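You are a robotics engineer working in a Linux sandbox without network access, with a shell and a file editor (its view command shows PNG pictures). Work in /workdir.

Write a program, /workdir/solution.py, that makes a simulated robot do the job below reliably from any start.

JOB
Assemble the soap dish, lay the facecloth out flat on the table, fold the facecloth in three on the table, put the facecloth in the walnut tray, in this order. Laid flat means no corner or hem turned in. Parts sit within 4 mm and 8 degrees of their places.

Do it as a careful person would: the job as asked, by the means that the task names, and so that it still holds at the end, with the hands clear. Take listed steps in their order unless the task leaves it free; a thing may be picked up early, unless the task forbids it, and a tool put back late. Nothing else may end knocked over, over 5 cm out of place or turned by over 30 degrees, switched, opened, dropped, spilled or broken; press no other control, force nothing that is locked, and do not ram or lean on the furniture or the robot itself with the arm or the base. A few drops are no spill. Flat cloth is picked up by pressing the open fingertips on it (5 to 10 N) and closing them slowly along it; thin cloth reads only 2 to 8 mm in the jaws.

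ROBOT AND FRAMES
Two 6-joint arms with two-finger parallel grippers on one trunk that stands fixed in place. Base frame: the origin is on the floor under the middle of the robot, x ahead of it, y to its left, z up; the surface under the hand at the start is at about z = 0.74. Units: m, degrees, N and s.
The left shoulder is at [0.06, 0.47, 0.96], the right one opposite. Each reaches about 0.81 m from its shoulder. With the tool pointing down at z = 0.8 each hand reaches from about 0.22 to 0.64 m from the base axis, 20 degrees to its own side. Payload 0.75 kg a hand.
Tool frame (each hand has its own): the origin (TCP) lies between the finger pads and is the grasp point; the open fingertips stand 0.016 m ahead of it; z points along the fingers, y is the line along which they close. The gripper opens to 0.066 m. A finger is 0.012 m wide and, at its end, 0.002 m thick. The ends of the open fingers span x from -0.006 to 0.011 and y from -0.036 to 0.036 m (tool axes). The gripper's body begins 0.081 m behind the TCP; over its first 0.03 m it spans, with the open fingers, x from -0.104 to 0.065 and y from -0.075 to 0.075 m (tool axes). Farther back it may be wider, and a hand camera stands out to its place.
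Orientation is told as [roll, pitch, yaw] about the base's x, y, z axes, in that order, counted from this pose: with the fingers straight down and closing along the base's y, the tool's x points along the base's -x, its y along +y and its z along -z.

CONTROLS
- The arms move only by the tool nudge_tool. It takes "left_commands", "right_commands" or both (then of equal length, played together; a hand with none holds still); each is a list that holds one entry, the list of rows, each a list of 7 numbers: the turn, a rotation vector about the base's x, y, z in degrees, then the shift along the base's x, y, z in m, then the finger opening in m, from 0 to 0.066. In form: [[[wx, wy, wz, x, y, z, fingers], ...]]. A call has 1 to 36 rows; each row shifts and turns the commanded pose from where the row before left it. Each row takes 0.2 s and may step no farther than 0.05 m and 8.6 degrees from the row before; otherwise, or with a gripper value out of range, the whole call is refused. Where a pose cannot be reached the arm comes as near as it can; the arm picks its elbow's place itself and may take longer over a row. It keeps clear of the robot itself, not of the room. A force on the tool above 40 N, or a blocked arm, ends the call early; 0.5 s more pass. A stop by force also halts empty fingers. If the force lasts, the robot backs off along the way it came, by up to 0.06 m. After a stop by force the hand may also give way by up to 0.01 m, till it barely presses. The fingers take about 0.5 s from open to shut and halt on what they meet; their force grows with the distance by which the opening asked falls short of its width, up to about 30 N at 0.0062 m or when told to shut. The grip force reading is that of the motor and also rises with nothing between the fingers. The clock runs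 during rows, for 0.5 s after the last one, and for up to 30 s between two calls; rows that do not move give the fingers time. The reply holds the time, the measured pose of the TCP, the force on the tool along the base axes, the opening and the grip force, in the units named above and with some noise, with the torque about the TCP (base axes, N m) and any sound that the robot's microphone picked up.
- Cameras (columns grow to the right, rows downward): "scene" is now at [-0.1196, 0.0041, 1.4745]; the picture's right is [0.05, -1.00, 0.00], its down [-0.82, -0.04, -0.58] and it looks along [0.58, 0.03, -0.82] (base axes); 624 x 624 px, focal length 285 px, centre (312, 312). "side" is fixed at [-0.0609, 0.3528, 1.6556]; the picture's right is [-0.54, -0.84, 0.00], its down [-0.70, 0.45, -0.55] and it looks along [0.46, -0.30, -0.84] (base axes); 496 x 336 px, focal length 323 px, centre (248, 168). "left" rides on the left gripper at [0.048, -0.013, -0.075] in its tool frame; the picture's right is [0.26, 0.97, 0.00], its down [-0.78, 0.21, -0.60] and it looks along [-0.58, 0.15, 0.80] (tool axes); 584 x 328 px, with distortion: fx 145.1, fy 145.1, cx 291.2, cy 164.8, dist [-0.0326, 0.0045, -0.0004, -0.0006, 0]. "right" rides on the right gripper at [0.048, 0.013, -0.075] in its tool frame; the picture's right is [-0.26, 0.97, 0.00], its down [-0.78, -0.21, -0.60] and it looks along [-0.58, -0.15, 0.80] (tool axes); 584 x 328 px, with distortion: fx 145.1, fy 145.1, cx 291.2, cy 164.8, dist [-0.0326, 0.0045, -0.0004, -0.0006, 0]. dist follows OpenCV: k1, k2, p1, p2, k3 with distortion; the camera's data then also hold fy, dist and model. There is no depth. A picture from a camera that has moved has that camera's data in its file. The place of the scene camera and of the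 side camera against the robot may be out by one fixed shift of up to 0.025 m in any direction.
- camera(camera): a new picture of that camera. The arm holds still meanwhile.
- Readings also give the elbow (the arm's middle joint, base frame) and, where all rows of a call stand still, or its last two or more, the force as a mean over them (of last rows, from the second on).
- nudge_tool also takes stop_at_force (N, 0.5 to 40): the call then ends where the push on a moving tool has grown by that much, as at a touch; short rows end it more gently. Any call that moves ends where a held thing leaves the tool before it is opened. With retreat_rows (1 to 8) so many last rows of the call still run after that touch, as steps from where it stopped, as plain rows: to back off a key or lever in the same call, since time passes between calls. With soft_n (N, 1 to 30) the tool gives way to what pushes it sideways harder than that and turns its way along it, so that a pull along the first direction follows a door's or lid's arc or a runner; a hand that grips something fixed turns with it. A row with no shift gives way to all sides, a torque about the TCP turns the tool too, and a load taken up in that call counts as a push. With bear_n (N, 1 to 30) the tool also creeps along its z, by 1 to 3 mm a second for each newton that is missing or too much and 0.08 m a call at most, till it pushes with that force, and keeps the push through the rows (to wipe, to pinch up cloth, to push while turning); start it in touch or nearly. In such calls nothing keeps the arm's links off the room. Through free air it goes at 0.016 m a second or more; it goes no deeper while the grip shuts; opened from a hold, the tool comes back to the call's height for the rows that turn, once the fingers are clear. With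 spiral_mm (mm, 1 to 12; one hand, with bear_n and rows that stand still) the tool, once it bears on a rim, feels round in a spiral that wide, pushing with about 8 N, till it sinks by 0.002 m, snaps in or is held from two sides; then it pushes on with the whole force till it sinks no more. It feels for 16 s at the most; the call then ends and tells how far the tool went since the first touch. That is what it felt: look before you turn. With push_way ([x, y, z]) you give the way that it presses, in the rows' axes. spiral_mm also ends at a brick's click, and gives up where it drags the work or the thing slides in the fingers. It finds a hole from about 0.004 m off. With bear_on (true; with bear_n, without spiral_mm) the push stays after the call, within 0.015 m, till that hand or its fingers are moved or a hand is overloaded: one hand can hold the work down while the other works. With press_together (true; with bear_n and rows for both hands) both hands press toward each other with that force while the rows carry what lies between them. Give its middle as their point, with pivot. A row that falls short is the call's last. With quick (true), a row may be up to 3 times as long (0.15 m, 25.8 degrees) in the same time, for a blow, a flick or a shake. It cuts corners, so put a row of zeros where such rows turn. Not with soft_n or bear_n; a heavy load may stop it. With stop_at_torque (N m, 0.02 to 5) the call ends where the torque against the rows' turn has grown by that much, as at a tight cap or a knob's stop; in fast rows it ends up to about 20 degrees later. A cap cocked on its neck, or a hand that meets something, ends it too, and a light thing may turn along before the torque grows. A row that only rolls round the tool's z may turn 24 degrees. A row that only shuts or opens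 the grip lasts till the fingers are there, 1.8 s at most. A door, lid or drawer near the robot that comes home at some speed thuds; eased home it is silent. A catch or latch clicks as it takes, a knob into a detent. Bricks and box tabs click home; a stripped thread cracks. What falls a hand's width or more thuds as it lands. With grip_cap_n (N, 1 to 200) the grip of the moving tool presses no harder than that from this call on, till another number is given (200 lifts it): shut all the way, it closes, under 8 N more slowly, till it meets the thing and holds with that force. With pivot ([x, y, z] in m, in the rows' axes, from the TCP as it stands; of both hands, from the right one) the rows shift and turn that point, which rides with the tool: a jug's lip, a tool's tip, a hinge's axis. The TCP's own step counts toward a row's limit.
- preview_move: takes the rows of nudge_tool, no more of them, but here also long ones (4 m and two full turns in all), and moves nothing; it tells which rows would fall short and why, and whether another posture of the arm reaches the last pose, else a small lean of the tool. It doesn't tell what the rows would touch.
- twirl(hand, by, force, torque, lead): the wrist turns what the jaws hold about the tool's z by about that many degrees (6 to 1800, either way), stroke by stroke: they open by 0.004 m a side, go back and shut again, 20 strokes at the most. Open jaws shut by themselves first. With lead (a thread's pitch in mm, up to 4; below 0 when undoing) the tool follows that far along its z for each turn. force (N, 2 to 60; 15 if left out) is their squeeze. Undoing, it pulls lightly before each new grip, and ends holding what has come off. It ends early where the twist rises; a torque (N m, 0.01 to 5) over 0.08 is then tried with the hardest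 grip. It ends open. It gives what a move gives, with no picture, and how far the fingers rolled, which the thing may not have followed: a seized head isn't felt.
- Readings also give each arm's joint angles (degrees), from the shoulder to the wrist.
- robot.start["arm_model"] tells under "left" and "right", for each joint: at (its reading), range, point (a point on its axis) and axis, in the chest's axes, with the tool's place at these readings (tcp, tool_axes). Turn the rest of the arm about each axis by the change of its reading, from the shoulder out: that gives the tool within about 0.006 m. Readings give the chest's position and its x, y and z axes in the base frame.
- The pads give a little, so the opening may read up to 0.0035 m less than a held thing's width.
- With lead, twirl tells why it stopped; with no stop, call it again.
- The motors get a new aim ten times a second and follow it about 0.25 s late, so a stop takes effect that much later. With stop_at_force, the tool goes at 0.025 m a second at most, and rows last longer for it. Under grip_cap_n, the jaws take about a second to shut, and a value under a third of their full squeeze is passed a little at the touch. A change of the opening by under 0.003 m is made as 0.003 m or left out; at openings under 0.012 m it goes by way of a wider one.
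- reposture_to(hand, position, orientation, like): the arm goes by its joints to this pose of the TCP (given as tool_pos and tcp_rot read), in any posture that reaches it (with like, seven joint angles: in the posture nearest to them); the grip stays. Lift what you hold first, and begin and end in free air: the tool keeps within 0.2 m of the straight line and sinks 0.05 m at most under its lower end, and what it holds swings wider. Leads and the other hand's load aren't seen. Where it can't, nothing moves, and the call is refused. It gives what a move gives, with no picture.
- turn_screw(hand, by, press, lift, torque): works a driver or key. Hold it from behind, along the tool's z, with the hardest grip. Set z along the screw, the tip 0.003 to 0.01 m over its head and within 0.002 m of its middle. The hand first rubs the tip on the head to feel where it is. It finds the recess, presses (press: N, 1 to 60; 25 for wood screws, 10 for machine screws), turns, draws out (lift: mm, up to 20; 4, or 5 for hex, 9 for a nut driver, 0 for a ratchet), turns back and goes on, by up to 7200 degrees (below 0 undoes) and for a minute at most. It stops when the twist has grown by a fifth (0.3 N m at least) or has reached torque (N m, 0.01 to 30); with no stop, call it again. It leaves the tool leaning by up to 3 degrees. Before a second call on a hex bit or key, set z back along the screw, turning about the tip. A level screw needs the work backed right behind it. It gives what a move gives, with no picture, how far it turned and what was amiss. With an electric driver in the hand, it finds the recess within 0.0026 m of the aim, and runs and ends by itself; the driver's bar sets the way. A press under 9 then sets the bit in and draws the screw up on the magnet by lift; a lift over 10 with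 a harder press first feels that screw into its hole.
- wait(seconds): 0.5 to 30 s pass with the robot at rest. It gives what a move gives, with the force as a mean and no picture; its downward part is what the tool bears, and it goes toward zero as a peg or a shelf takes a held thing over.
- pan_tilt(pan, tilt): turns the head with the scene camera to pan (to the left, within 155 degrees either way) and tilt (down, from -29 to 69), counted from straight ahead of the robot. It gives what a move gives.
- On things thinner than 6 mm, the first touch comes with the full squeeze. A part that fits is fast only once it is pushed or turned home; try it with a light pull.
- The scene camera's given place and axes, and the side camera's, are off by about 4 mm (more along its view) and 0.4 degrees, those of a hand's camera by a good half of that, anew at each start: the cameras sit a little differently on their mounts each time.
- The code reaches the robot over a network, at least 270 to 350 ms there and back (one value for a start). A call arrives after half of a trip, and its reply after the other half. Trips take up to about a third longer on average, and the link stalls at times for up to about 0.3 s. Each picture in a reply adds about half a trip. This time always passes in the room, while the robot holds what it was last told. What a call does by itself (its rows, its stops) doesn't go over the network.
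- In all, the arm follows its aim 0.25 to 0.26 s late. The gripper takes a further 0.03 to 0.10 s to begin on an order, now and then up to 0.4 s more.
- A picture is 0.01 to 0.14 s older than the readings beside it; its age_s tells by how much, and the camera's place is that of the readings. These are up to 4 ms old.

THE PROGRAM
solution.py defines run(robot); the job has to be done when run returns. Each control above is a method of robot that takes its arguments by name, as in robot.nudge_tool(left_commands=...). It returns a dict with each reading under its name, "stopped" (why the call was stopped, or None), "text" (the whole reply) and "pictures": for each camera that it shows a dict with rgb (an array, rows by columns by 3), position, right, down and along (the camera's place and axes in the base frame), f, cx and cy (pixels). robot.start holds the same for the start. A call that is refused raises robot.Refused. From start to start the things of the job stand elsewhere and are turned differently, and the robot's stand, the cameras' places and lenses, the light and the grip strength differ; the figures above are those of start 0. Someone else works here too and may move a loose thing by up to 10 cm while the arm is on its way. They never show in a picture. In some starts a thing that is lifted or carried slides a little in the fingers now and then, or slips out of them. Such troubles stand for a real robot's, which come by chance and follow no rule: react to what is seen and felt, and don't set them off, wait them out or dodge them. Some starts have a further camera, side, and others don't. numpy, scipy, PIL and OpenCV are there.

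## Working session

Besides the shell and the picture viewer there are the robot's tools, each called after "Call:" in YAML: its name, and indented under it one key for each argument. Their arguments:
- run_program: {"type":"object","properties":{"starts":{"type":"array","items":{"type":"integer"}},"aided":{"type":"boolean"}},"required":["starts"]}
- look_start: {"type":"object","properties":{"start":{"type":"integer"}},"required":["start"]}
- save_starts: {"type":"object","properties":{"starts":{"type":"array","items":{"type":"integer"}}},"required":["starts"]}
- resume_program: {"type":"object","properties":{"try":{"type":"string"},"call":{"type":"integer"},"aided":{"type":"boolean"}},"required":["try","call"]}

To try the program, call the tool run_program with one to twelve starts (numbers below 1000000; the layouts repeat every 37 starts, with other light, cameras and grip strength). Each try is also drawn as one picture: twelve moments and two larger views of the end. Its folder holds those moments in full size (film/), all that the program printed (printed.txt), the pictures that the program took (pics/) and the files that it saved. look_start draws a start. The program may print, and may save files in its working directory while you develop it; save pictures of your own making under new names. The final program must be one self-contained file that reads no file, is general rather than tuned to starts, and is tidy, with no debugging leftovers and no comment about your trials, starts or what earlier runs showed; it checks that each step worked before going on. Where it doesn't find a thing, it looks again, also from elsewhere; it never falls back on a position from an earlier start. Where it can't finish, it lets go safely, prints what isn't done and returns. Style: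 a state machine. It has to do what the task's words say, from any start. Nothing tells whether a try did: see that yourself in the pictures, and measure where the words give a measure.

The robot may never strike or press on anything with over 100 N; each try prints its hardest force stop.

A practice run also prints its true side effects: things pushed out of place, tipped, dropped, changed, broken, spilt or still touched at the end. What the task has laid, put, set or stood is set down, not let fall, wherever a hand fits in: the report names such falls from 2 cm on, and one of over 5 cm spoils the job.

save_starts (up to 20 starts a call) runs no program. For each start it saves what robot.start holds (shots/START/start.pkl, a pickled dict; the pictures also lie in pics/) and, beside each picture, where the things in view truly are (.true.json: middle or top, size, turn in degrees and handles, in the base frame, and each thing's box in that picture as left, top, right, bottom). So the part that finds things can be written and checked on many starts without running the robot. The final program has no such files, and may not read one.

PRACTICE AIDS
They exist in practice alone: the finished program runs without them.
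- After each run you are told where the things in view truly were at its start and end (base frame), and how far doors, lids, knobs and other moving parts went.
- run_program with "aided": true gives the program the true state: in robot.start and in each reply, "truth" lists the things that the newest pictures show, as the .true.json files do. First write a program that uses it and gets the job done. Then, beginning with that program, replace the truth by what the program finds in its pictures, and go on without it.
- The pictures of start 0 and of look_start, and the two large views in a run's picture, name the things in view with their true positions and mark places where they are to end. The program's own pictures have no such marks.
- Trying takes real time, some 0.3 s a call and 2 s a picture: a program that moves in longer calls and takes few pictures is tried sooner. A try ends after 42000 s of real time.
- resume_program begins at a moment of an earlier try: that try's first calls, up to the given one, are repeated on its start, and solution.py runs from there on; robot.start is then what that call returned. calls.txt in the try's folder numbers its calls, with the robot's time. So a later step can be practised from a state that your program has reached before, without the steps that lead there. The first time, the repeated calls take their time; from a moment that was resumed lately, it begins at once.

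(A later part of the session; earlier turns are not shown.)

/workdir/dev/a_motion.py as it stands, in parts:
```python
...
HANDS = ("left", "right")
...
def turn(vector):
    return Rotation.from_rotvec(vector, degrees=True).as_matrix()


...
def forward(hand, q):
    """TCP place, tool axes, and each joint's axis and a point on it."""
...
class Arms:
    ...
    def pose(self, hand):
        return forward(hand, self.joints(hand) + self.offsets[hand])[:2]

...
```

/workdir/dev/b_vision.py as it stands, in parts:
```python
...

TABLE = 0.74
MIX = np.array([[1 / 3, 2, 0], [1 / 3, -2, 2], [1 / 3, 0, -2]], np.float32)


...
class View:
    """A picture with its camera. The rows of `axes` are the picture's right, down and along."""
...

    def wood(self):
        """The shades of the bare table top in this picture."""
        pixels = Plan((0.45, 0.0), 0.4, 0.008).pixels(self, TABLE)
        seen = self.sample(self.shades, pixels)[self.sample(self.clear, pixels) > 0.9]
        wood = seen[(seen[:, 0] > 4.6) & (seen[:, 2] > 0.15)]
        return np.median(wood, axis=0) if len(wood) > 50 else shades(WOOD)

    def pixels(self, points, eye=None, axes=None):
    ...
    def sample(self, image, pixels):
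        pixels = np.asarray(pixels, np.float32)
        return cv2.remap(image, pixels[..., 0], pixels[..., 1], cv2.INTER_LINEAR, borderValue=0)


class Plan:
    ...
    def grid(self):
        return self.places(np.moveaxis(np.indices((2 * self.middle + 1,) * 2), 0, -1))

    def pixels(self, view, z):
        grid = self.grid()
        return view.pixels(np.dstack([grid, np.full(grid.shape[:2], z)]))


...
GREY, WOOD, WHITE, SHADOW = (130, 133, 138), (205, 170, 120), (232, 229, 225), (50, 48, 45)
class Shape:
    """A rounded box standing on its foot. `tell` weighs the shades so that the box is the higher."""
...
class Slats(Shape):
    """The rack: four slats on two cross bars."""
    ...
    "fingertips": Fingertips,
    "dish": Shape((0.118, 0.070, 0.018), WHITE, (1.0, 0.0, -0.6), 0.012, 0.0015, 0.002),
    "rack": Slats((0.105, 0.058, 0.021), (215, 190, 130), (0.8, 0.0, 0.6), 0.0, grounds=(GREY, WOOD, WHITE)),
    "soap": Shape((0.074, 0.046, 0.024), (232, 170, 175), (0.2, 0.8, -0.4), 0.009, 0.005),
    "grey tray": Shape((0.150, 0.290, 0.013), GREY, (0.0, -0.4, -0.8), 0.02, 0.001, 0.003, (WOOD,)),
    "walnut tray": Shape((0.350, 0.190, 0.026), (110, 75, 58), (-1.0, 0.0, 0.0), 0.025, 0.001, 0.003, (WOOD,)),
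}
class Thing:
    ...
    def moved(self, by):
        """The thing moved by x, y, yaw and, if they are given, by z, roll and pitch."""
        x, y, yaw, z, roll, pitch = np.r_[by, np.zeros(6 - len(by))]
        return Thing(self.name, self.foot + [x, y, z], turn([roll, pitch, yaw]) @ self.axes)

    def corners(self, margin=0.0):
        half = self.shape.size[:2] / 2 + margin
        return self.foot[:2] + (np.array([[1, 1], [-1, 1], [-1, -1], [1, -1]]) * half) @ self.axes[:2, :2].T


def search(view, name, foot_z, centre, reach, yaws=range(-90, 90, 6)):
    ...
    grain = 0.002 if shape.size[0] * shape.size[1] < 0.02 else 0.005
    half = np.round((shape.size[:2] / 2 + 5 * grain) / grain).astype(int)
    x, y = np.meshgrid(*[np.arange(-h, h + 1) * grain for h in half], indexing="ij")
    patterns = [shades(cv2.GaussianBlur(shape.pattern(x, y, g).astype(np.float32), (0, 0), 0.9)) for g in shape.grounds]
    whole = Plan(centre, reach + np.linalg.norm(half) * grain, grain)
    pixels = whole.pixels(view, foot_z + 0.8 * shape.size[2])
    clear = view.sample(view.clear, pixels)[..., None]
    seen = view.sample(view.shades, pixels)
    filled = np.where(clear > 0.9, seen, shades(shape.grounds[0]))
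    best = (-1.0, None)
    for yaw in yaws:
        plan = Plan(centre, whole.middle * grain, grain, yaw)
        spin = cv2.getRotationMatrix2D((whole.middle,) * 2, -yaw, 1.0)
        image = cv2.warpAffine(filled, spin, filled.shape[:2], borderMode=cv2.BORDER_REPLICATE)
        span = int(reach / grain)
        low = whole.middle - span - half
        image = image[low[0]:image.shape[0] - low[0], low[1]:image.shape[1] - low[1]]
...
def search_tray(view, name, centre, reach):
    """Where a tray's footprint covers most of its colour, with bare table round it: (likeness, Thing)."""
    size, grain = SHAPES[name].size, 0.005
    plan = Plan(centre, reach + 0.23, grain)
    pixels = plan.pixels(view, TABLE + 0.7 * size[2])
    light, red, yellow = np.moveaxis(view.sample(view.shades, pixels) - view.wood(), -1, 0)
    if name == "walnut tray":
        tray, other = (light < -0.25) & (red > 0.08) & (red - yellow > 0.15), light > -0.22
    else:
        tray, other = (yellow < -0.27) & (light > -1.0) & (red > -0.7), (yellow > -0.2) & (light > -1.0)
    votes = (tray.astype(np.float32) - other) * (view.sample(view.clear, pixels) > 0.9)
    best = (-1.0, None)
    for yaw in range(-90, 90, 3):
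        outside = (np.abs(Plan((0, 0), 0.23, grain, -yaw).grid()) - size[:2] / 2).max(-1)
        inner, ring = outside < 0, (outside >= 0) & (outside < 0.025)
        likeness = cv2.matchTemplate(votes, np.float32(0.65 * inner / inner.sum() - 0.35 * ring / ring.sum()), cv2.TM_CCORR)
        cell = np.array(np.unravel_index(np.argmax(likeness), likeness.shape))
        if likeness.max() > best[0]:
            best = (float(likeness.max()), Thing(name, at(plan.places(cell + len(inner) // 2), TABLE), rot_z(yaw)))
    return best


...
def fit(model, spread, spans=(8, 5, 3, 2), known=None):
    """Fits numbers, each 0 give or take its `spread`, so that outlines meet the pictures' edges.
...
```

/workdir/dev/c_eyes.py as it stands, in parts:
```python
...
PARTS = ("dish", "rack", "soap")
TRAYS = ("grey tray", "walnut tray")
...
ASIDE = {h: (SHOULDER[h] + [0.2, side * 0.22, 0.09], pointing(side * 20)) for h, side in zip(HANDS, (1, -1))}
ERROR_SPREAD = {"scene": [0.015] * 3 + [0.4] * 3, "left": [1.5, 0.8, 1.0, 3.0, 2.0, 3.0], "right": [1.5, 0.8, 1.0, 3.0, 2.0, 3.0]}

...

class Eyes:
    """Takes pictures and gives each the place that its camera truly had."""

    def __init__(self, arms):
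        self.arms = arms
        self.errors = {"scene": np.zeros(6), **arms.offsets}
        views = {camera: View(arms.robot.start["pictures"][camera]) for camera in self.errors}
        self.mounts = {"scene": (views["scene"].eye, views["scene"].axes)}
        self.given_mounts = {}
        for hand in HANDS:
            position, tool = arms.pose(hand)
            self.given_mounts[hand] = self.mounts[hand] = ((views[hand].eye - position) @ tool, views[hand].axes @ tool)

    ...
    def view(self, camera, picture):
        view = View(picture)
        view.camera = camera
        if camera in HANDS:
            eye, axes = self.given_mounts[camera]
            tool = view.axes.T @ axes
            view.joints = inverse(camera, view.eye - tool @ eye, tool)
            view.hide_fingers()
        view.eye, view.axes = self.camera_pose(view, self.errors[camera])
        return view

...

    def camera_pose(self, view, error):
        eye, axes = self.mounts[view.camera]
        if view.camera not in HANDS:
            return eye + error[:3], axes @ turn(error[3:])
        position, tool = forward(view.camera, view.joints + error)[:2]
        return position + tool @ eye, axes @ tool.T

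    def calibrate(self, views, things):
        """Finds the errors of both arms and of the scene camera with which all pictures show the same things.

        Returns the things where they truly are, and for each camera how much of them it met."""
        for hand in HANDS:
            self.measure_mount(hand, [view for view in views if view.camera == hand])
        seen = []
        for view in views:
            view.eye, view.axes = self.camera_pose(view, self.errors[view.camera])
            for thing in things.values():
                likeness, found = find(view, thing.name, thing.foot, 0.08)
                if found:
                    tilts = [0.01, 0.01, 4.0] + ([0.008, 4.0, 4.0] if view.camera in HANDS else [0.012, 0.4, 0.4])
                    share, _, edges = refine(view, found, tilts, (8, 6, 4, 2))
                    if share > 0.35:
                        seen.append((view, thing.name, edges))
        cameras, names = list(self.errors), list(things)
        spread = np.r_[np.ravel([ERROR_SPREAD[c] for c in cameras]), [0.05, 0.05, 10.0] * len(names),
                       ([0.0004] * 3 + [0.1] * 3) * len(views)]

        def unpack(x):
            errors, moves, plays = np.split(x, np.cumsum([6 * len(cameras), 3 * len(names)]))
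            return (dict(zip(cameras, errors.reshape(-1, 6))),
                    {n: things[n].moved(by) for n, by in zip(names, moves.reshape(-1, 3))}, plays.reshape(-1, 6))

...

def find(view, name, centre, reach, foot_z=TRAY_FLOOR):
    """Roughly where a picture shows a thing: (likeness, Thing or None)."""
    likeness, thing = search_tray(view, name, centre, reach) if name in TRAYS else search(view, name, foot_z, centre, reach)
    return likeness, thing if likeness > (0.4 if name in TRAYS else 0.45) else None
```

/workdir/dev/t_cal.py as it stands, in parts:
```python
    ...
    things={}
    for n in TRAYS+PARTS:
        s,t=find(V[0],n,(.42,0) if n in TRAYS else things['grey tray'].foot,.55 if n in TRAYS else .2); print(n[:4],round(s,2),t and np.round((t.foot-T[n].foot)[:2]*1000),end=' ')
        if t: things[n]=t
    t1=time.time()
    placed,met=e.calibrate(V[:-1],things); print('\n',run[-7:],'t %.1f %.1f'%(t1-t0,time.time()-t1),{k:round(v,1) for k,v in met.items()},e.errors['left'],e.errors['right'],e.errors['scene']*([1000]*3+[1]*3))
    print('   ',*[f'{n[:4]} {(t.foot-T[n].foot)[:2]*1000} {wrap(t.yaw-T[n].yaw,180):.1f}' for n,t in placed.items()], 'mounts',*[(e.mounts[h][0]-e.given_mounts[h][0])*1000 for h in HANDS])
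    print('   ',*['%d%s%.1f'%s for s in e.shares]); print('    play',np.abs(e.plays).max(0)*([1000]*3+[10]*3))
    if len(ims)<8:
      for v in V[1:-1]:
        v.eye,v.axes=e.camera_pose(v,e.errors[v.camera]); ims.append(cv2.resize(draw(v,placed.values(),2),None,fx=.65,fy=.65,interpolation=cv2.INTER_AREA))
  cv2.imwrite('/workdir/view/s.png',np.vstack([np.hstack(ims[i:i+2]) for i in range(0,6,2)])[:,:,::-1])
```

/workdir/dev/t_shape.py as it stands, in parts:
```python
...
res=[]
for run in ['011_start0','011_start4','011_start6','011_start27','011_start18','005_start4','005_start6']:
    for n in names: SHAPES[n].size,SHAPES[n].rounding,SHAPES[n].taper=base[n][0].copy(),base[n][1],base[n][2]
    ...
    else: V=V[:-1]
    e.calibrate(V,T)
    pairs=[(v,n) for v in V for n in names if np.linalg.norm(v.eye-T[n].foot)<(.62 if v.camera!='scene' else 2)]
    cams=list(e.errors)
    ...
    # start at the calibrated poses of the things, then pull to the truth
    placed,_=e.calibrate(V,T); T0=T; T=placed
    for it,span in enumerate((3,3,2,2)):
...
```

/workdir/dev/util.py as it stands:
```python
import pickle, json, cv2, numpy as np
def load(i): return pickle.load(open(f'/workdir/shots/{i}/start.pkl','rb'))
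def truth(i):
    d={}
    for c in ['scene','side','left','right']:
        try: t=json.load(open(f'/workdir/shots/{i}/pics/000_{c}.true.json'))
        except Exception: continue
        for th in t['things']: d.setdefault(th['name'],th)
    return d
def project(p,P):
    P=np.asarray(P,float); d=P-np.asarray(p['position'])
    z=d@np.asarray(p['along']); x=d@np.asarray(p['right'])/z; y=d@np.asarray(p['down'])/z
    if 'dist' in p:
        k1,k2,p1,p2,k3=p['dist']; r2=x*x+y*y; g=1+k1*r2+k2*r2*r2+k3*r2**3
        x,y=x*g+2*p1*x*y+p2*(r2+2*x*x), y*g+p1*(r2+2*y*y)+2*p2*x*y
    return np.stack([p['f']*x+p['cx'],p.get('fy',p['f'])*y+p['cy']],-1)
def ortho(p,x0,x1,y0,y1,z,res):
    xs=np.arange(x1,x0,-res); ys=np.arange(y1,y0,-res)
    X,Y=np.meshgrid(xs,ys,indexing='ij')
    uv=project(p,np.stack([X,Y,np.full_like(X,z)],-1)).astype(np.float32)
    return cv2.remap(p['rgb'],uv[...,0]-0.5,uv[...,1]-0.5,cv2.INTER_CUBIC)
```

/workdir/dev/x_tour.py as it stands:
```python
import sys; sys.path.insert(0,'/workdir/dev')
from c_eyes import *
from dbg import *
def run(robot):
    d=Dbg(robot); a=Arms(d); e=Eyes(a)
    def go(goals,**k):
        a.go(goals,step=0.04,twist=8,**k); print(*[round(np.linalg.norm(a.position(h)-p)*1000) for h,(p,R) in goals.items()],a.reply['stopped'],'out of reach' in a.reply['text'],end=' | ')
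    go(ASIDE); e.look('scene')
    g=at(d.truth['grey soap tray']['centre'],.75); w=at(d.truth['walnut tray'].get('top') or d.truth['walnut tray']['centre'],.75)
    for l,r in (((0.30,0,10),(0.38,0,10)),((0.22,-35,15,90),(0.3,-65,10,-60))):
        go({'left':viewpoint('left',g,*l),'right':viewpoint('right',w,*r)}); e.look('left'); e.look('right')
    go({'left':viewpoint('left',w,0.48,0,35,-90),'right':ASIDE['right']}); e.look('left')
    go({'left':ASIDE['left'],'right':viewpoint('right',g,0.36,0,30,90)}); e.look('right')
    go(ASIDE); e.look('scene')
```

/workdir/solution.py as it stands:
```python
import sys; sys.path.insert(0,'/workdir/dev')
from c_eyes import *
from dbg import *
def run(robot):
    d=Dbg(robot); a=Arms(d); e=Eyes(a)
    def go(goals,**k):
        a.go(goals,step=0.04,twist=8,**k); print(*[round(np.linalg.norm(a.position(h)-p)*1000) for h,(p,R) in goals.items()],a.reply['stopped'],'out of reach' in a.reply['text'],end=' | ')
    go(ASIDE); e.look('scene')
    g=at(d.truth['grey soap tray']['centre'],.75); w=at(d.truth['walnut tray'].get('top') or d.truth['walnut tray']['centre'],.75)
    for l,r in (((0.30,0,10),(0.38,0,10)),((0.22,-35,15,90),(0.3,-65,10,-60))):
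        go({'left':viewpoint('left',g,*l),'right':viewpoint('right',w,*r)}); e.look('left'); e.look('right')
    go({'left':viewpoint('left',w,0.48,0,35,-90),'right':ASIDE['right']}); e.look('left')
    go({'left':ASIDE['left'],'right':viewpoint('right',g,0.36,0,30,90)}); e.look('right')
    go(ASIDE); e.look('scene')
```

View /workdir/view/s.png

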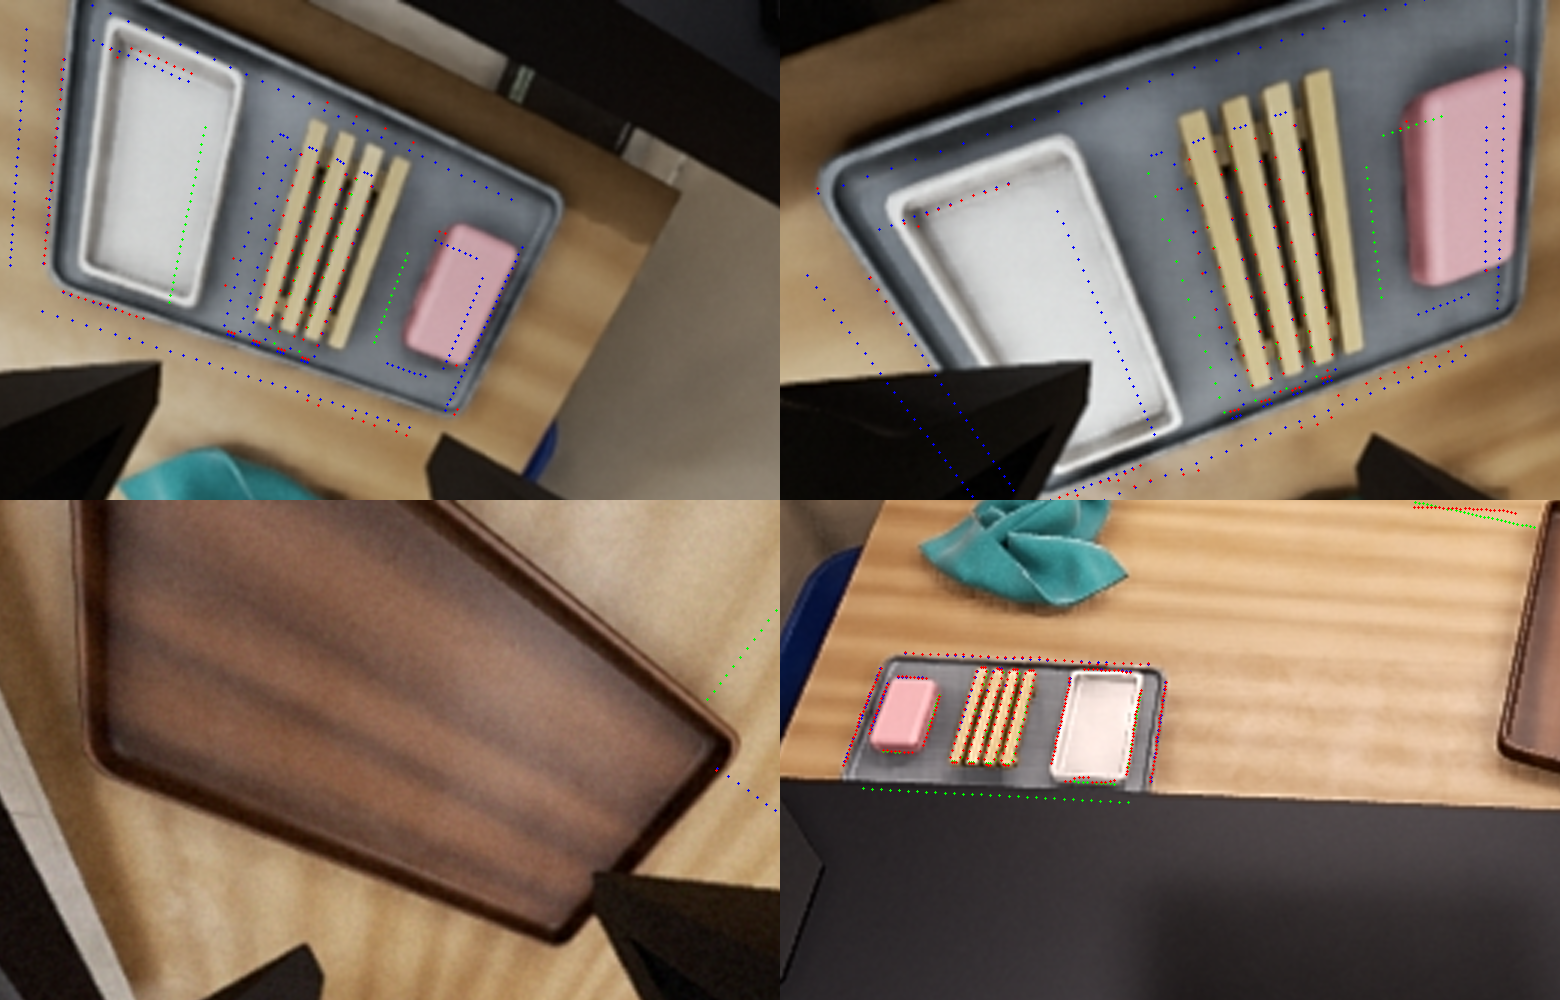

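```bash
cd /workdir/dev; python3 - <<'E'
s=open('c_eyes.py').read()
s=s.replace('''                if found:
                    tilts''','''                if found:
                    found = found.moved([0, 0, 180 * (found.axes[:, 0] @ thing.axes[:, 0] < 0)])
                    tilts''')
s=s.replace('''            for thing in things.values():
                likeness''','''            for thing in filter(view.shows, things.values()):
                likeness''')
open('c_eyes.py','w').write(s)
s=open('b_vision.py').read()
s=s.replace('''    def wood(self):''','''    def shows(self, thing):
        return self.sample(self.clear, self.pixels(np.c_[thing.corners(), [thing.foot[2]] * 4])[None]).sum() > 1.5

    def wood(self):''')
s=s.replace('''    votes = (tray.astype(np.float32) - other) * (view.sample(view.clear, pixels) > 0.9)
''','''    votes = (tray.astype(np.float32) - other) * (view.sample(view.clear, pixels) > 0.9) * (plan.grid()[..., 0] < FARTHEST)
''').replace("TABLE = 0.74\n","TABLE = 0.74\nFARTHEST = 0.72\n")
open('b_vision.py','w').write(s)
s=open('t_shape.py').read()
s=s.replace(",'005_start4','005_start6']","]").replace("    e.calibrate(V,T)\n","")
s=s.replace("    placed,_=e.calibrate(V,T); T0=T; T=placed","    placed,_=e.calibrate(V,T); T0=T; T=placed; print(*[f'{n[:4]} {(t.foot-T0[n].foot)[:2]*1000}' for n,t in placed.items()])")
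s=s.replace("if np.linalg.norm(v.eye-T[n].foot)<(.62 if v.camera!='scene' else 2)]","if v.shows(T[n])]")
open('t_shape.py','w').write(s)
E
time python3 t_shape.py
```

```text
dish [ 3.91 -3.41] rack [ 3.85 -3.19] soap [ 3.31 -2.56] grey [ 3.93 -3.83] waln [ 9.96 -6.15]
011_start0 rms 0.13806335053235091 [ 3.81  1.76 -0.31  0.    0.31] [-6.56 -5.38 -0.85 -4.77  1.26] [-0.22 -0.86  0.8  -0.04 -1.01] [ 0.23  0.33 -0.96  0.01  0.  ] [ 1.77  2.78 -0.34  1.4   0.16]
      [-0.01  0.01 -0.01 -0.11  0.03 -0.01] [ 0.2   0.23 -0.59 -0.39  0.62 -3.19] [ 0.75  0.04 -0.28 -0.45 -1.84 -0.62] [0.28 0.3  0.11 0.1  0.09 0.02]
dish [ 6.4  -7.67] rack [ 6.49 -6.87] soap [ 6.85 -5.91] grey [ 6.99 -6.85] waln [  5.18 -15.93]
011_start4 rms 0.1293015993370242 [-0.51 -0.55  0.14 -0.47 -0.29] [-9.32 -7.64 -1.07 -3.05 -0.56] [-0.97 -1.28  1.2   0.98 -0.91] [-0.5   0.19  0.03 -0.1   0.  ] [1.95 1.3  1.02 0.12 1.09]
      [ 0.01 -0.01 -0.   -0.16 -0.21  0.36] [ 1.75 -1.1   1.01 -6.12 -1.43 -1.25] [ 0.44  0.99 -1.2  -1.72  0.9   2.53] [0.16 0.24 0.06 0.06 0.05 0.02]
dish [-4.24 -0.45] rack [-4.16 -0.33] soap [-3.42  0.71] grey [-3.89 -0.88] waln [-7.99 -2.18]
011_start6 rms 0.12319110395651096 [ 0.1  -0.1   0.04 -0.63  0.28] [-6.41 -2.88 -1.63 -3.82  1.9 ] [-0.35 -0.85  0.59  0.38 -0.44] [-0.02  0.15 -0.94  0.02  0.  ] [ 3.48  3.09 -1.04  1.81  0.97]
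      [ 0.01 -0.01 -0.    0.25 -0.56  0.  ] [-0.03  0.55 -0.74  0.85  1.09  2.1 ] [-0.15  0.78 -0.76 -0.75  1.44  2.  ] [0.09 0.2  0.14 0.08 0.04 0.04]
dish [-1.56  1.15] rack [-2.85  0.89] soap [-2.05  2.35] grey [-2.59  0.52] waln [ 2.53 -2.44]
011_start27 rms 0.11909264616635432 [-0.33 -0.3  -0.87 -0.26 -0.85] [ 2.2   0.33 -3.15 -1.63  2.69] [-0.37 -0.44  0.44 -0.25 -0.67] [ 0.51  0.2  -1.6   0.29  0.  ] [ 3.68  4.82 -0.65  2.42  1.42]
      [-0.01 -0.   -0.01 -0.22 -0.04  0.3 ] [-0.78  0.67 -0.71  3.29  1.4   0.94] [-1.6  -0.02 -1.48  4.79  1.34  2.38] [0.04 0.17 0.13 0.05 0.02 0.04]
dish [3.11 0.57] rack [2.22 1.14] soap [2.05 1.28] grey [2.92 0.03] waln [ 3.64 -4.92]
011_start18 rms 0.11647511802503349 [-0.32  0.27 -1.38  0.   -0.46] [-4.78 -4.88  0.02 -2.61  1.1 ] [-0.16 -0.06 -0.47  0.   -0.64] [-0.25 -0.03 -1.    0.05  0.  ] [ 2.43  2.6  -1.24  0.31  1.8 ]
      [ 0.    0.01 -0.01  0.19  0.4  -0.32] [-1.07  0.74 -1.03  3.12  0.3   0.17] [-0.27 -0.53  0.1   2.25 -1.29 -0.15] [0.14 0.19 0.18 0.07 0.05 0.05]
[[-0.32 -0.1  -0.31 -0.26 -0.29]
 [-6.41 -4.88 -1.07 -3.05  1.26]
 [-0.35 -0.85  0.59  0.   -0.67]
 [-0.02  0.19 -0.96  0.02  0.  ]
 [ 2.43  2.78 -0.65  1.4   1.09]]
real	0m28.601s
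user	0m33.012s
sys	0m0.148s
```

```bash
cd /workdir/dev; python3 - <<'E'
s=open('b_vision.py').read()
s=s.replace('Shape((0.118, 0.070, 0.018), WHITE, (1.0, 0.0, -0.6), 0.012, 0.0015, 0.002)','Shape((0.1177, 0.0694, 0.0183), WHITE, (1.0, 0.0, -0.6), 0.012, 0.001, 0.002)')
s=s.replace('Slats((0.105, 0.058, 0.021)','Slats((0.105, 0.058, 0.0203)')
s=s.replace('Shape((0.074, 0.046, 0.024), (232, 170, 175), (0.2, 0.8, -0.4), 0.009, 0.005)','Shape((0.0762, 0.0484, 0.0235), (232, 170, 175), (0.2, 0.8, -0.4), 0.009, 0.006, 0.001)')
s=s.replace('Shape((0.350, 0.190, 0.026), (110, 75, 58), (-1.0, 0.0, 0.0), 0.025, 0.001, 0.003','Shape((0.348, 0.188, 0.025), (110, 75, 58), (-0.5, 0.9, -0.5), 0.025, 0.002, 0.001')
open('b_vision.py','w').write(s)
s=open('c_eyes.py').read()
s=s.replace('''ERROR_SPREAD = {"scene": [0.015] * 3 + [0.4] * 3, "left": [1.5, 0.8, 1.0, 3.0, 2.0, 3.0], "right": [1.5, 0.8, 1.0, 3.0, 2.0, 3.0]}''',
'''JOINT_SPREAD = [1.5, 0.8, 1.0, 3.0, 2.0, 3.0]
MOUNT_SPREAD = {"scene": [0.015] * 3 + [0.4] * 3, "left": [0.0004] * 3 + [0.23] * 3, "right": [0.0004] * 3 + [0.23] * 3}''')
s=s.replace('''        self.errors = {"scene": np.zeros(6), **arms.offsets}
        views = {camera: View(arms.robot.start["pictures"][camera]) for camera in self.errors}''','''        views = {camera: View(arms.robot.start["pictures"][camera]) for camera in MOUNT_SPREAD}''')
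s=s.replace("        view.eye, view.axes = self.camera_pose(view, self.errors[camera])\n","        view.eye, view.axes = camera_pose(view, self.mounts, self.arms.offsets)\n")
s=s.replace("view.eye, view.axes = self.camera_pose(view, self.errors[view.camera])","view.eye, view.axes = camera_pose(view, self.mounts, self.arms.offsets)")
a=s.index("    def camera_pose("); b=s.index("    def calibrate(")
s=s[:a]+s[b:]
s=s.replace('''class Eyes:''','''def camera_pose(view, mounts, offsets):
    eye, axes = mounts[view.camera]
    if view.camera not in HANDS:
        return eye, axes
    position, tool = forward(view.camera, view.joints + offsets[view.camera])[:2]
    return position + tool @ eye, axes @ tool.T


def nudged(pose, by):
    return pose[0] + by[:3], pose[1] @ turn(by[3:])


class Eyes:''')
a=s.index("        cameras, names = list(self.errors)"); b=s.index("def find(")
s=s[:a]+'''        spread = np.r_[JOINT_SPREAD * 2, np.ravel(list(MOUNT_SPREAD.values())), [0.05, 0.05, 10.0] * len(things),
                       ([0.0003] * 3 + [0.06] * 3) * len(views)]

        def unpack(x):
            joints, mounts, moves, plays = np.split(x, np.cumsum([12, 18, 3 * len(things)]))
            return ({c: nudged(self.mounts[c], by) for c, by in zip(MOUNT_SPREAD, mounts.reshape(-1, 6))},
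                    dict(zip(HANDS, joints.reshape(-1, 6))),
                    {n: things[n].moved(by) for n, by in zip(things, moves.reshape(-1, 3))}, plays.reshape(-1, 6))

        def model(x):
            mounts, offsets, placed, plays = unpack(x)
            poses = {view: nudged(camera_pose(view, mounts, offsets), play) for view, play in zip(views, plays)}
            return [(view, *poses[view], placed[name]) for view, name, _ in seen]

        if not seen:
            return things, dict.fromkeys(MOUNT_SPREAD, 0.0)
        numbers, _, shares = fit(model, spread, (3, 2), [edges for _, _, edges in seen])
        self.mounts, self.arms.offsets, placed, self.plays = unpack(numbers)
        self.shares = [(views.index(v), n[:4], round(s, 2)) for (v, n, _), s in zip(seen, shares)]  # DEV
        return placed, {c: sum(s for (view, _, _), s in zip(seen, shares) if view.camera == c) for c in MOUNT_SPREAD}


'''+s[b:]
open('c_eyes.py','w').write(s)
s=open('t_cal.py').read()
s=s.replace("e.errors['left'],e.errors['right'],e.errors['scene']*([1000]*3+[1]*3))","*a.offsets.values())").replace("e.camera_pose(v,e.errors[v.camera])","camera_pose(v,e.mounts,a.offsets)")
s=s.replace("print('   ',*['%d%s%.1f'%s for s in e.shares]); ","")
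open('t_cal.py','w').write(s)
E
time python3 t_cal.py 011
```

```text
grey 0.56 [16. -6.] waln 0.77 [ 19. -20.] dish 0.84 [ 13. -12.] rack 0.6 [ 10. -10.] soap 0.7 [  9. -14.] 
 _start0 t 1.8 3.6 {'scene': 4.9, 'left': 7.9, 'right': 4.9} [ 1.   0.4 -0.6 -0.5  0.3 -2.8] [ 1.   0.3 -0.2 -1.  -3.  -0.9]
    grey [3.7 1. ] 0.8 waln [12.5  3.1] 0.9 dish [4.6 1. ] 0.8 rack [4.1 1. ] 0.7 soap [3.6 1.5] 0.8 mounts [-0.5  1.4 -0.2] [1.7 0.3 1.7]
    play [0.1 0.1 0.1 0.3 0.3 0.1]
grey 0.64 [16. -1.] waln 0.8 [0. 3.] dish 0.86 [10.  1.] rack 0.42 None soap 0.63 [10. -6.] 
 start11 t 1.9 2.4 {'scene': 3.8, 'left': 6.0, 'right': 3.6} [ 0.7 -0.4  0.3 -2.3 -0.6 -1.6] [-1.6 -0.8  1.1  4.9 -0.3  2.3]
    grey [2.2 1.1] 0.3 waln [1.7 1.4] -0.3 dish [1.7 0.9] 0.2 soap [2.6 0.8] 0.4 mounts [-0.5  0.1  0.2] [-1.1 -3.3  0.2]
    play [0.2 0.1 0.  0.1 0.3 0.1]
grey 0.54 [-118. -397.] waln 0.74 [ -6. -19.] dish 0.48 [ -23. -129.] rack 0.32 None soap 0.26 None 
 start18 t 1.8 1.2 {'scene': 1.0, 'left': 0.7, 'right': 1.4} [-0.   0.1  0.1  2.   0.3  1.8] [-1.  -0.3 -0.2  3.3 -1.9 -1.1]
    grey [-118. -397.] -7.0 waln [8.8 6.2] -0.4 dish [ -23. -129.] 83.0 mounts [ 1.  -3.7 -1.3] [ 1.  -1.   4.2]
    play [0.  0.  0.  0.1 0.  0. ]
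grey 0.51 [ -86. -532.] waln 0.77 [35. -9.] dish 0.52 [  10. -380.] rack 0.3 None soap 0.26 None 
 start27 t 1.8 1.2 {'scene': 1.4, 'left': 0.8, 'right': 1.2} [0.2 0.2 0.3 2.3 1.1 1.6] [-1.6 -0.2  0.   4.8 -0.9  1.5]
    grey [ -86. -532.] -4.0 waln [6.6 4.8] 0.2 dish [  -0.2 -383.4] 88.8 mounts [-1.   0.8  2.9] [ 0.6 -3.5  1.1]
    play [0.  0.  0.  0.1 0.1 0. ]
grey 0.64 [-14.  11.] waln 0.81 [-2. 12.] dish 0.86 [-12.  12.] rack 0.6 [-14.  13.] soap 0.69 [-17.   7.] 
 _start4 t 1.8 3.5 {'scene': 4.9, 'left': 8.4, 'right': 4.5} [ 1.7 -0.5 -0.  -6.  -1.6 -1.1] [ 0.5  0.3 -0.5 -3.4  0.7  3.4]
    grey [ 7.2 -4.2] -0.2 waln [ 7.1 -8.7] -0.1 dish [ 6.4 -5.2] -0.2 rack [ 6.8 -4.5] -0.1 soap [ 7.4 -3.9] -0.0 mounts [-0.6 -0.5  2.8] [ 1.   0.7 -4.8]
    play [0.  0.1 0.1 0.1 0.1 0.1]
grey 0.64 [ 5. 13.] waln 0.78 [9. 8.] dish 0.87 [ 3. 12.] rack 0.66 [ 2. 14.] soap 0.59 [ 1. 11.] 
 _start6 t 1.8 3.6 {'scene': 5.0, 'left': 7.8, 'right': 4.6} [-0.2  0.1 -0.1  0.7  0.9  2. ] [ 0.3  0.3 -0.1 -1.   1.3  2.4]
    grey [-3.6 -0.1] -0.4 waln [-6.  -1.4] 0.2 dish [-3.6  0.2] -0.3 rack [-3.9  0.4] -0.3 soap [-3.8  0.9] -0.6 mounts [ 0.1 -1.   2.4] [-0.1  0.5  2.2]
    play [0.1 0.1 0.1 0.3 0.3 0.1]
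real	0m27.771s
user	0m30.332s
sys	0m0.140s
```

```bash
cd /workdir; python3 - <<'E'
s=open('dev/x_tour.py').read()
s=s.replace("(((0.30,0,10),(0.38,0,10)),((0.22,-35,15,90),(0.3,-65,10,-60)))","(((0.5,-20,45,-110),(0.48,20,42,110)),((0.27,-10,15),(0.36,0,22)))")
open('dev/x_tour.py','w').write(s); open('solution.py','w').write(s)
s=open('dev/t_cal.py').read()
s=s.replace("for n in TRAYS+PARTS:","for n in ('soap','dish','rack')+TRAYS:").replace("(.42,0) if n in TRAYS else things['grey tray'].foot,.55 if n in TRAYS else .2)","(.42,0) if n in ('soap','walnut tray') else things['soap'].foot,.55 if n in ('soap','walnut tray') else .25)")
open('dev/t_cal.py','w').write(s)
s=open('dev/b_vision.py').read()
s=s.replace("(yellow < -0.27) & (light > -1.0) & (red > -0.7)","(yellow < -0.27) & (light > -0.75) & (red > -0.7)")
s=s.replace("    filled = np.where(clear > 0.9, seen,","    filled = np.where((clear > 0.9) & (whole.grid()[..., :1] < FARTHEST), seen,")
open('dev/b_vision.py','w').write(s)
E
```

```text
(no output)
```

Call:
run_program:
  starts: [0,4,18,27]
  aided: true

```text
start 0: the program ran to its end; ended at 26 s after 14 calls; force stops 0; side effects: none; picture: runs/012_start0/film.png
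truly, at the start (base frame, m): china soap dish middle [0.283, 0.198, 0.755], turned -1.0 degrees; bamboo soap rack middle [0.284, 0.298, 0.756], turned -1.0 degrees; pink rose soap middle [0.285, 0.386, 0.758], turned -1.0 degrees; facecloth middle [0.536, 0.316, 0.757], its own corners [[0.64, 0.279, 0.753], [0.553, 0.354, 0.742], [0.555, 0.388, 0.756], [0.485, 0.198, 0.743]], 35% lying open; table top [0.588, -0.128, 0.74], turned 90.0 degrees; walnut tray top [0.416, -0.32, 0.746], turned 74.0 degrees; grey soap tray middle [0.284, 0.286, 0.746], turned -91.0 degrees; walnut tray middle [0.416, -0.32, 0.753], turned -106.0 degrees
truly, at the end (base frame, m): china soap dish middle [0.283, 0.198, 0.755], turned -1.0 degrees; bamboo soap rack middle [0.284, 0.298, 0.756], turned -1.0 degrees; pink rose soap middle [0.285, 0.386, 0.758], turned -1.0 degrees; facecloth middle [0.536, 0.316, 0.757], its own corners [[0.64, 0.279, 0.753], [0.553, 0.354, 0.742], [0.555, 0.388, 0.756], [0.485, 0.198, 0.743]], 35% lying open; table top [0.588, -0.128, 0.74], turned 90.0 degrees; walnut tray top [0.416, -0.32, 0.746], turned 74.0 degrees
2 11 None False | 4 7 None False | 2 3 None False | 9 4 None False | 13 7 None False | 1 15 None False |

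start 4: the program ran to its end; ended at 26 s after 14 calls; force stops 0; side effects: none; picture: runs/012_start4/film.png
truly, at the start (base frame, m): china soap dish middle [0.298, 0.232, 0.755], turned -4.0 degrees; bamboo soap rack middle [0.305, 0.331, 0.756], turned -4.0 degrees; pink rose soap middle [0.311, 0.419, 0.758], turned -4.0 degrees; facecloth middle [0.539, 0.309, 0.757], its own corners [[0.655, 0.307, 0.746], [0.544, 0.357, 0.743], [0.537, 0.38, 0.762], [0.458, 0.172, 0.744]], 36% lying open; table top [0.588, -0.129, 0.74], turned 90.0 degrees; walnut tray top [0.412, -0.357, 0.746], turned 89.0 degrees; grey soap tray middle [0.304, 0.319, 0.746], turned -94.0 degrees; walnut tray middle [0.412, -0.357, 0.753], turned -91.0 degrees
truly, at the end (base frame, m): china soap dish middle [0.298, 0.232, 0.755], turned -4.0 degrees; bamboo soap rack middle [0.305, 0.331, 0.756], turned -4.0 degrees; pink rose soap middle [0.311, 0.419, 0.758], turned -4.0 degrees; facecloth middle [0.539, 0.309, 0.757], its own corners [[0.655, 0.307, 0.746], [0.544, 0.357, 0.743], [0.537, 0.38, 0.762], [0.458, 0.172, 0.744]], 36% lying open; table top [0.588, -0.129, 0.74], turned 90.0 degrees; walnut tray top [0.412, -0.357, 0.746], turned 89.0 degrees
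2 10 None False | 20 38 stopped in row 8 (right hand): the arm was blocked; the commanded pose is now the measured one False | 4 2 None False | 9 8 None False | 15 9 None False | 2 11 None False |

start 18: the program ran to its end; ended at 26 s after 14 calls; force stops 0; side effects: none; picture: runs/012_start18/film.png
truly, at the start (base frame, m): china soap dish middle [0.264, 0.059, 0.755], turned 7.0 degrees; bamboo soap rack middle [0.252, 0.158, 0.756], turned 7.0 degrees; pink rose soap middle [0.241, 0.246, 0.758], turned 7.0 degrees; facecloth middle [0.494, 0.168, 0.757], its own corners [[0.607, 0.157, 0.744], [0.498, 0.213, 0.743], [0.438, 0.293, 0.772], [0.414, 0.03, 0.743]], 38% lying open; table top [0.538, -0.279, 0.74], turned 90.0 degrees; walnut tray top [0.396, -0.516, 0.746], turned 92.0 degrees; grey soap tray middle [0.253, 0.147, 0.746], turned -83.0 degrees
truly, at the end (base frame, m): china soap dish middle [0.264, 0.059, 0.755], turned 7.0 degrees; bamboo soap rack middle [0.252, 0.158, 0.756], turned 7.0 degrees; pink rose soap middle [0.241, 0.246, 0.758], turned 7.0 degrees; facecloth middle [0.494, 0.168, 0.757], its own corners [[0.607, 0.157, 0.744], [0.498, 0.213, 0.743], [0.438, 0.293, 0.772], [0.414, 0.03, 0.743]], 38% lying open; table top [0.538, -0.279, 0.74], turned 90.0 degrees; walnut tray top [0.396, -0.516, 0.746], turned 92.0 degrees; walnut tray middle [0.396, -0.516, 0.753], turned -88.0 degrees
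5 5 None False | 7 5 None False | 6 4 None False | 7 11 None False | 15 7 None False | 4 8 None False |

start 27: the program ran to its end; ended at 27 s after 14 calls; force stops 0; side effects: none; picture: runs/012_start27/film.png
truly, at the start (base frame, m): china soap dish middle [0.257, 0.184, 0.755], turned 4.0 degrees; bamboo soap rack middle [0.25, 0.284, 0.756], turned 4.0 degrees; pink rose soap middle [0.243, 0.371, 0.758], turned 4.0 degrees; facecloth middle [0.517, 0.257, 0.76], its own corners [[0.614, 0.28, 0.756], [0.512, 0.312, 0.743], [0.532, 0.344, 0.766], [0.456, 0.144, 0.743]], 28% lying open; table top [0.538, -0.178, 0.74], turned 90.0 degrees; walnut tray top [0.4, -0.416, 0.746], turned 66.0 degrees; grey soap tray middle [0.251, 0.272, 0.746], turned -86.0 degrees; walnut tray middle [0.4, -0.416, 0.753], turned -114.0 degrees
truly, at the end (base frame, m): china soap dish middle [0.257, 0.184, 0.755], turned 4.0 degrees; bamboo soap rack middle [0.25, 0.284, 0.756], turned 4.0 degrees; pink rose soap middle [0.243, 0.371, 0.758], turned 4.0 degrees; facecloth middle [0.517, 0.257, 0.76], its own corners [[0.614, 0.28, 0.756], [0.512, 0.312, 0.743], [0.532, 0.344, 0.766], [0.456, 0.144, 0.743]], 28% lying open; table top [0.538, -0.178, 0.74], turned 90.0 degrees; walnut tray top [0.4, -0.416, 0.746], turned 66.0 degrees; walnut tray middle [0.4, -0.416, 0.753], turned -114.0 degrees
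4 11 None False | 41 25 stopped in row 8 (right hand): the arm was blocked; the commanded pose is now the measured one False | 4 8 None False | 10 6 None False | 15 8 None False | 3 11 None False |
```

```bash
cd /workdir/dev; python3 t_cal.py 012
```

```text
soap 0.7 [  9. -14.] dish 0.84 [ 13. -12.] rack 0.6 [ 10. -10.] grey 0.58 [ 20. -14.] waln 0.77 [ 19. -20.] 
 _start0 t 6.1 4.5 {'scene': 4.9, 'left': 8.0, 'right': 6.2} [ 0.6  0.3 -0.6 -0.4  0.3 -3.3] [ 0.8  0.7 -1.2 -1.  -2.  -1.1]
    soap [3.3 0. ] 0.6 dish [ 4.5 -0.1] 0.8 rack [ 3.9 -0.3] 0.8 grey [ 3.4 -0.3] 0.9 waln [10.  -0.9] 0.6 mounts [-0.6  1.5 -0.1] [1.8 0.3 1.6]
    play [0.1 0.1 0.  0.1 0.2 0.1]
soap 0.55 [11. -8.] dish 0.69 [  0. -11.] rack 0.43 None grey 0.49 [-1. -9.] waln 0.74 [ -6. -19.] 
 start18 t 5.9 2.9 {'scene': 3.7, 'left': 5.3, 'right': 5.2} [-0.6  0.3 -0.4  3.2  0.1  0.2] [-0.4  0.1 -0.4  2.8 -1.8 -1. ]
    soap [1.2 4.5] -0.0 dish [3.1 4.7] 0.4 grey [2.6 4.2] 0.3 waln [6.4 3.8] 0.4 mounts [ 1.  -3.6 -1.4] [ 1.1 -1.1  4.2]
    play [0.  0.  0.  0.1 0.  0.1]
soap 0.59 [19.  3.] dish 0.6 [19.  2.] rack 0.52 [21.  6.] grey 0.48 [21.  2.] waln 0.77 [35. -9.] 
 start27 t 5.8 4.8 {'scene': 4.5, 'left': 7.9, 'right': 5.0} [-0.3  0.   0.2  2.9  1.3  0.8] [-0.8 -0.5 -0.1  4.2 -0.3  2.2]
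    soap [-4.7  5. ] 0.5 dish [-1.8  4.6] 0.9 rack [-3.6  4.1] 0.9 grey [-3.4  4.4] 0.8 waln [4.3 5.3] 0.3 mounts [-1.   0.9  2.9] [ 0.5 -3.5  1.1]
    play [0.  0.  0.  0.1 0.1 0.1]
soap 0.69 [-17.   7.] dish 0.86 [-12.  12.] rack 0.6 [-14.  13.] grey 0.68 [-10.  12.] waln 0.81 [-2. 12.] 
 _start4 t 5.8 4.4 {'scene': 5.0, 'left': 6.5, 'right': 6.5} [ 2.  -0.5  0.1 -5.9 -1.6 -1.2] [ 0.2  0.4  0.1 -1.9 -0.2  1.9]
    soap [ 5.5 -1.9] -0.1 dish [ 6.1 -3. ] 0.3 rack [ 5.5 -2.6] 0.3 grey [ 6.1 -2.2] 0.3 waln [ 6.2 -5.9] 0.1 mounts [-0.4 -0.5  2.8] [ 1.   0.8 -4.8]
    play [0.  0.  0.1 0.1 0.1 0.1]
```

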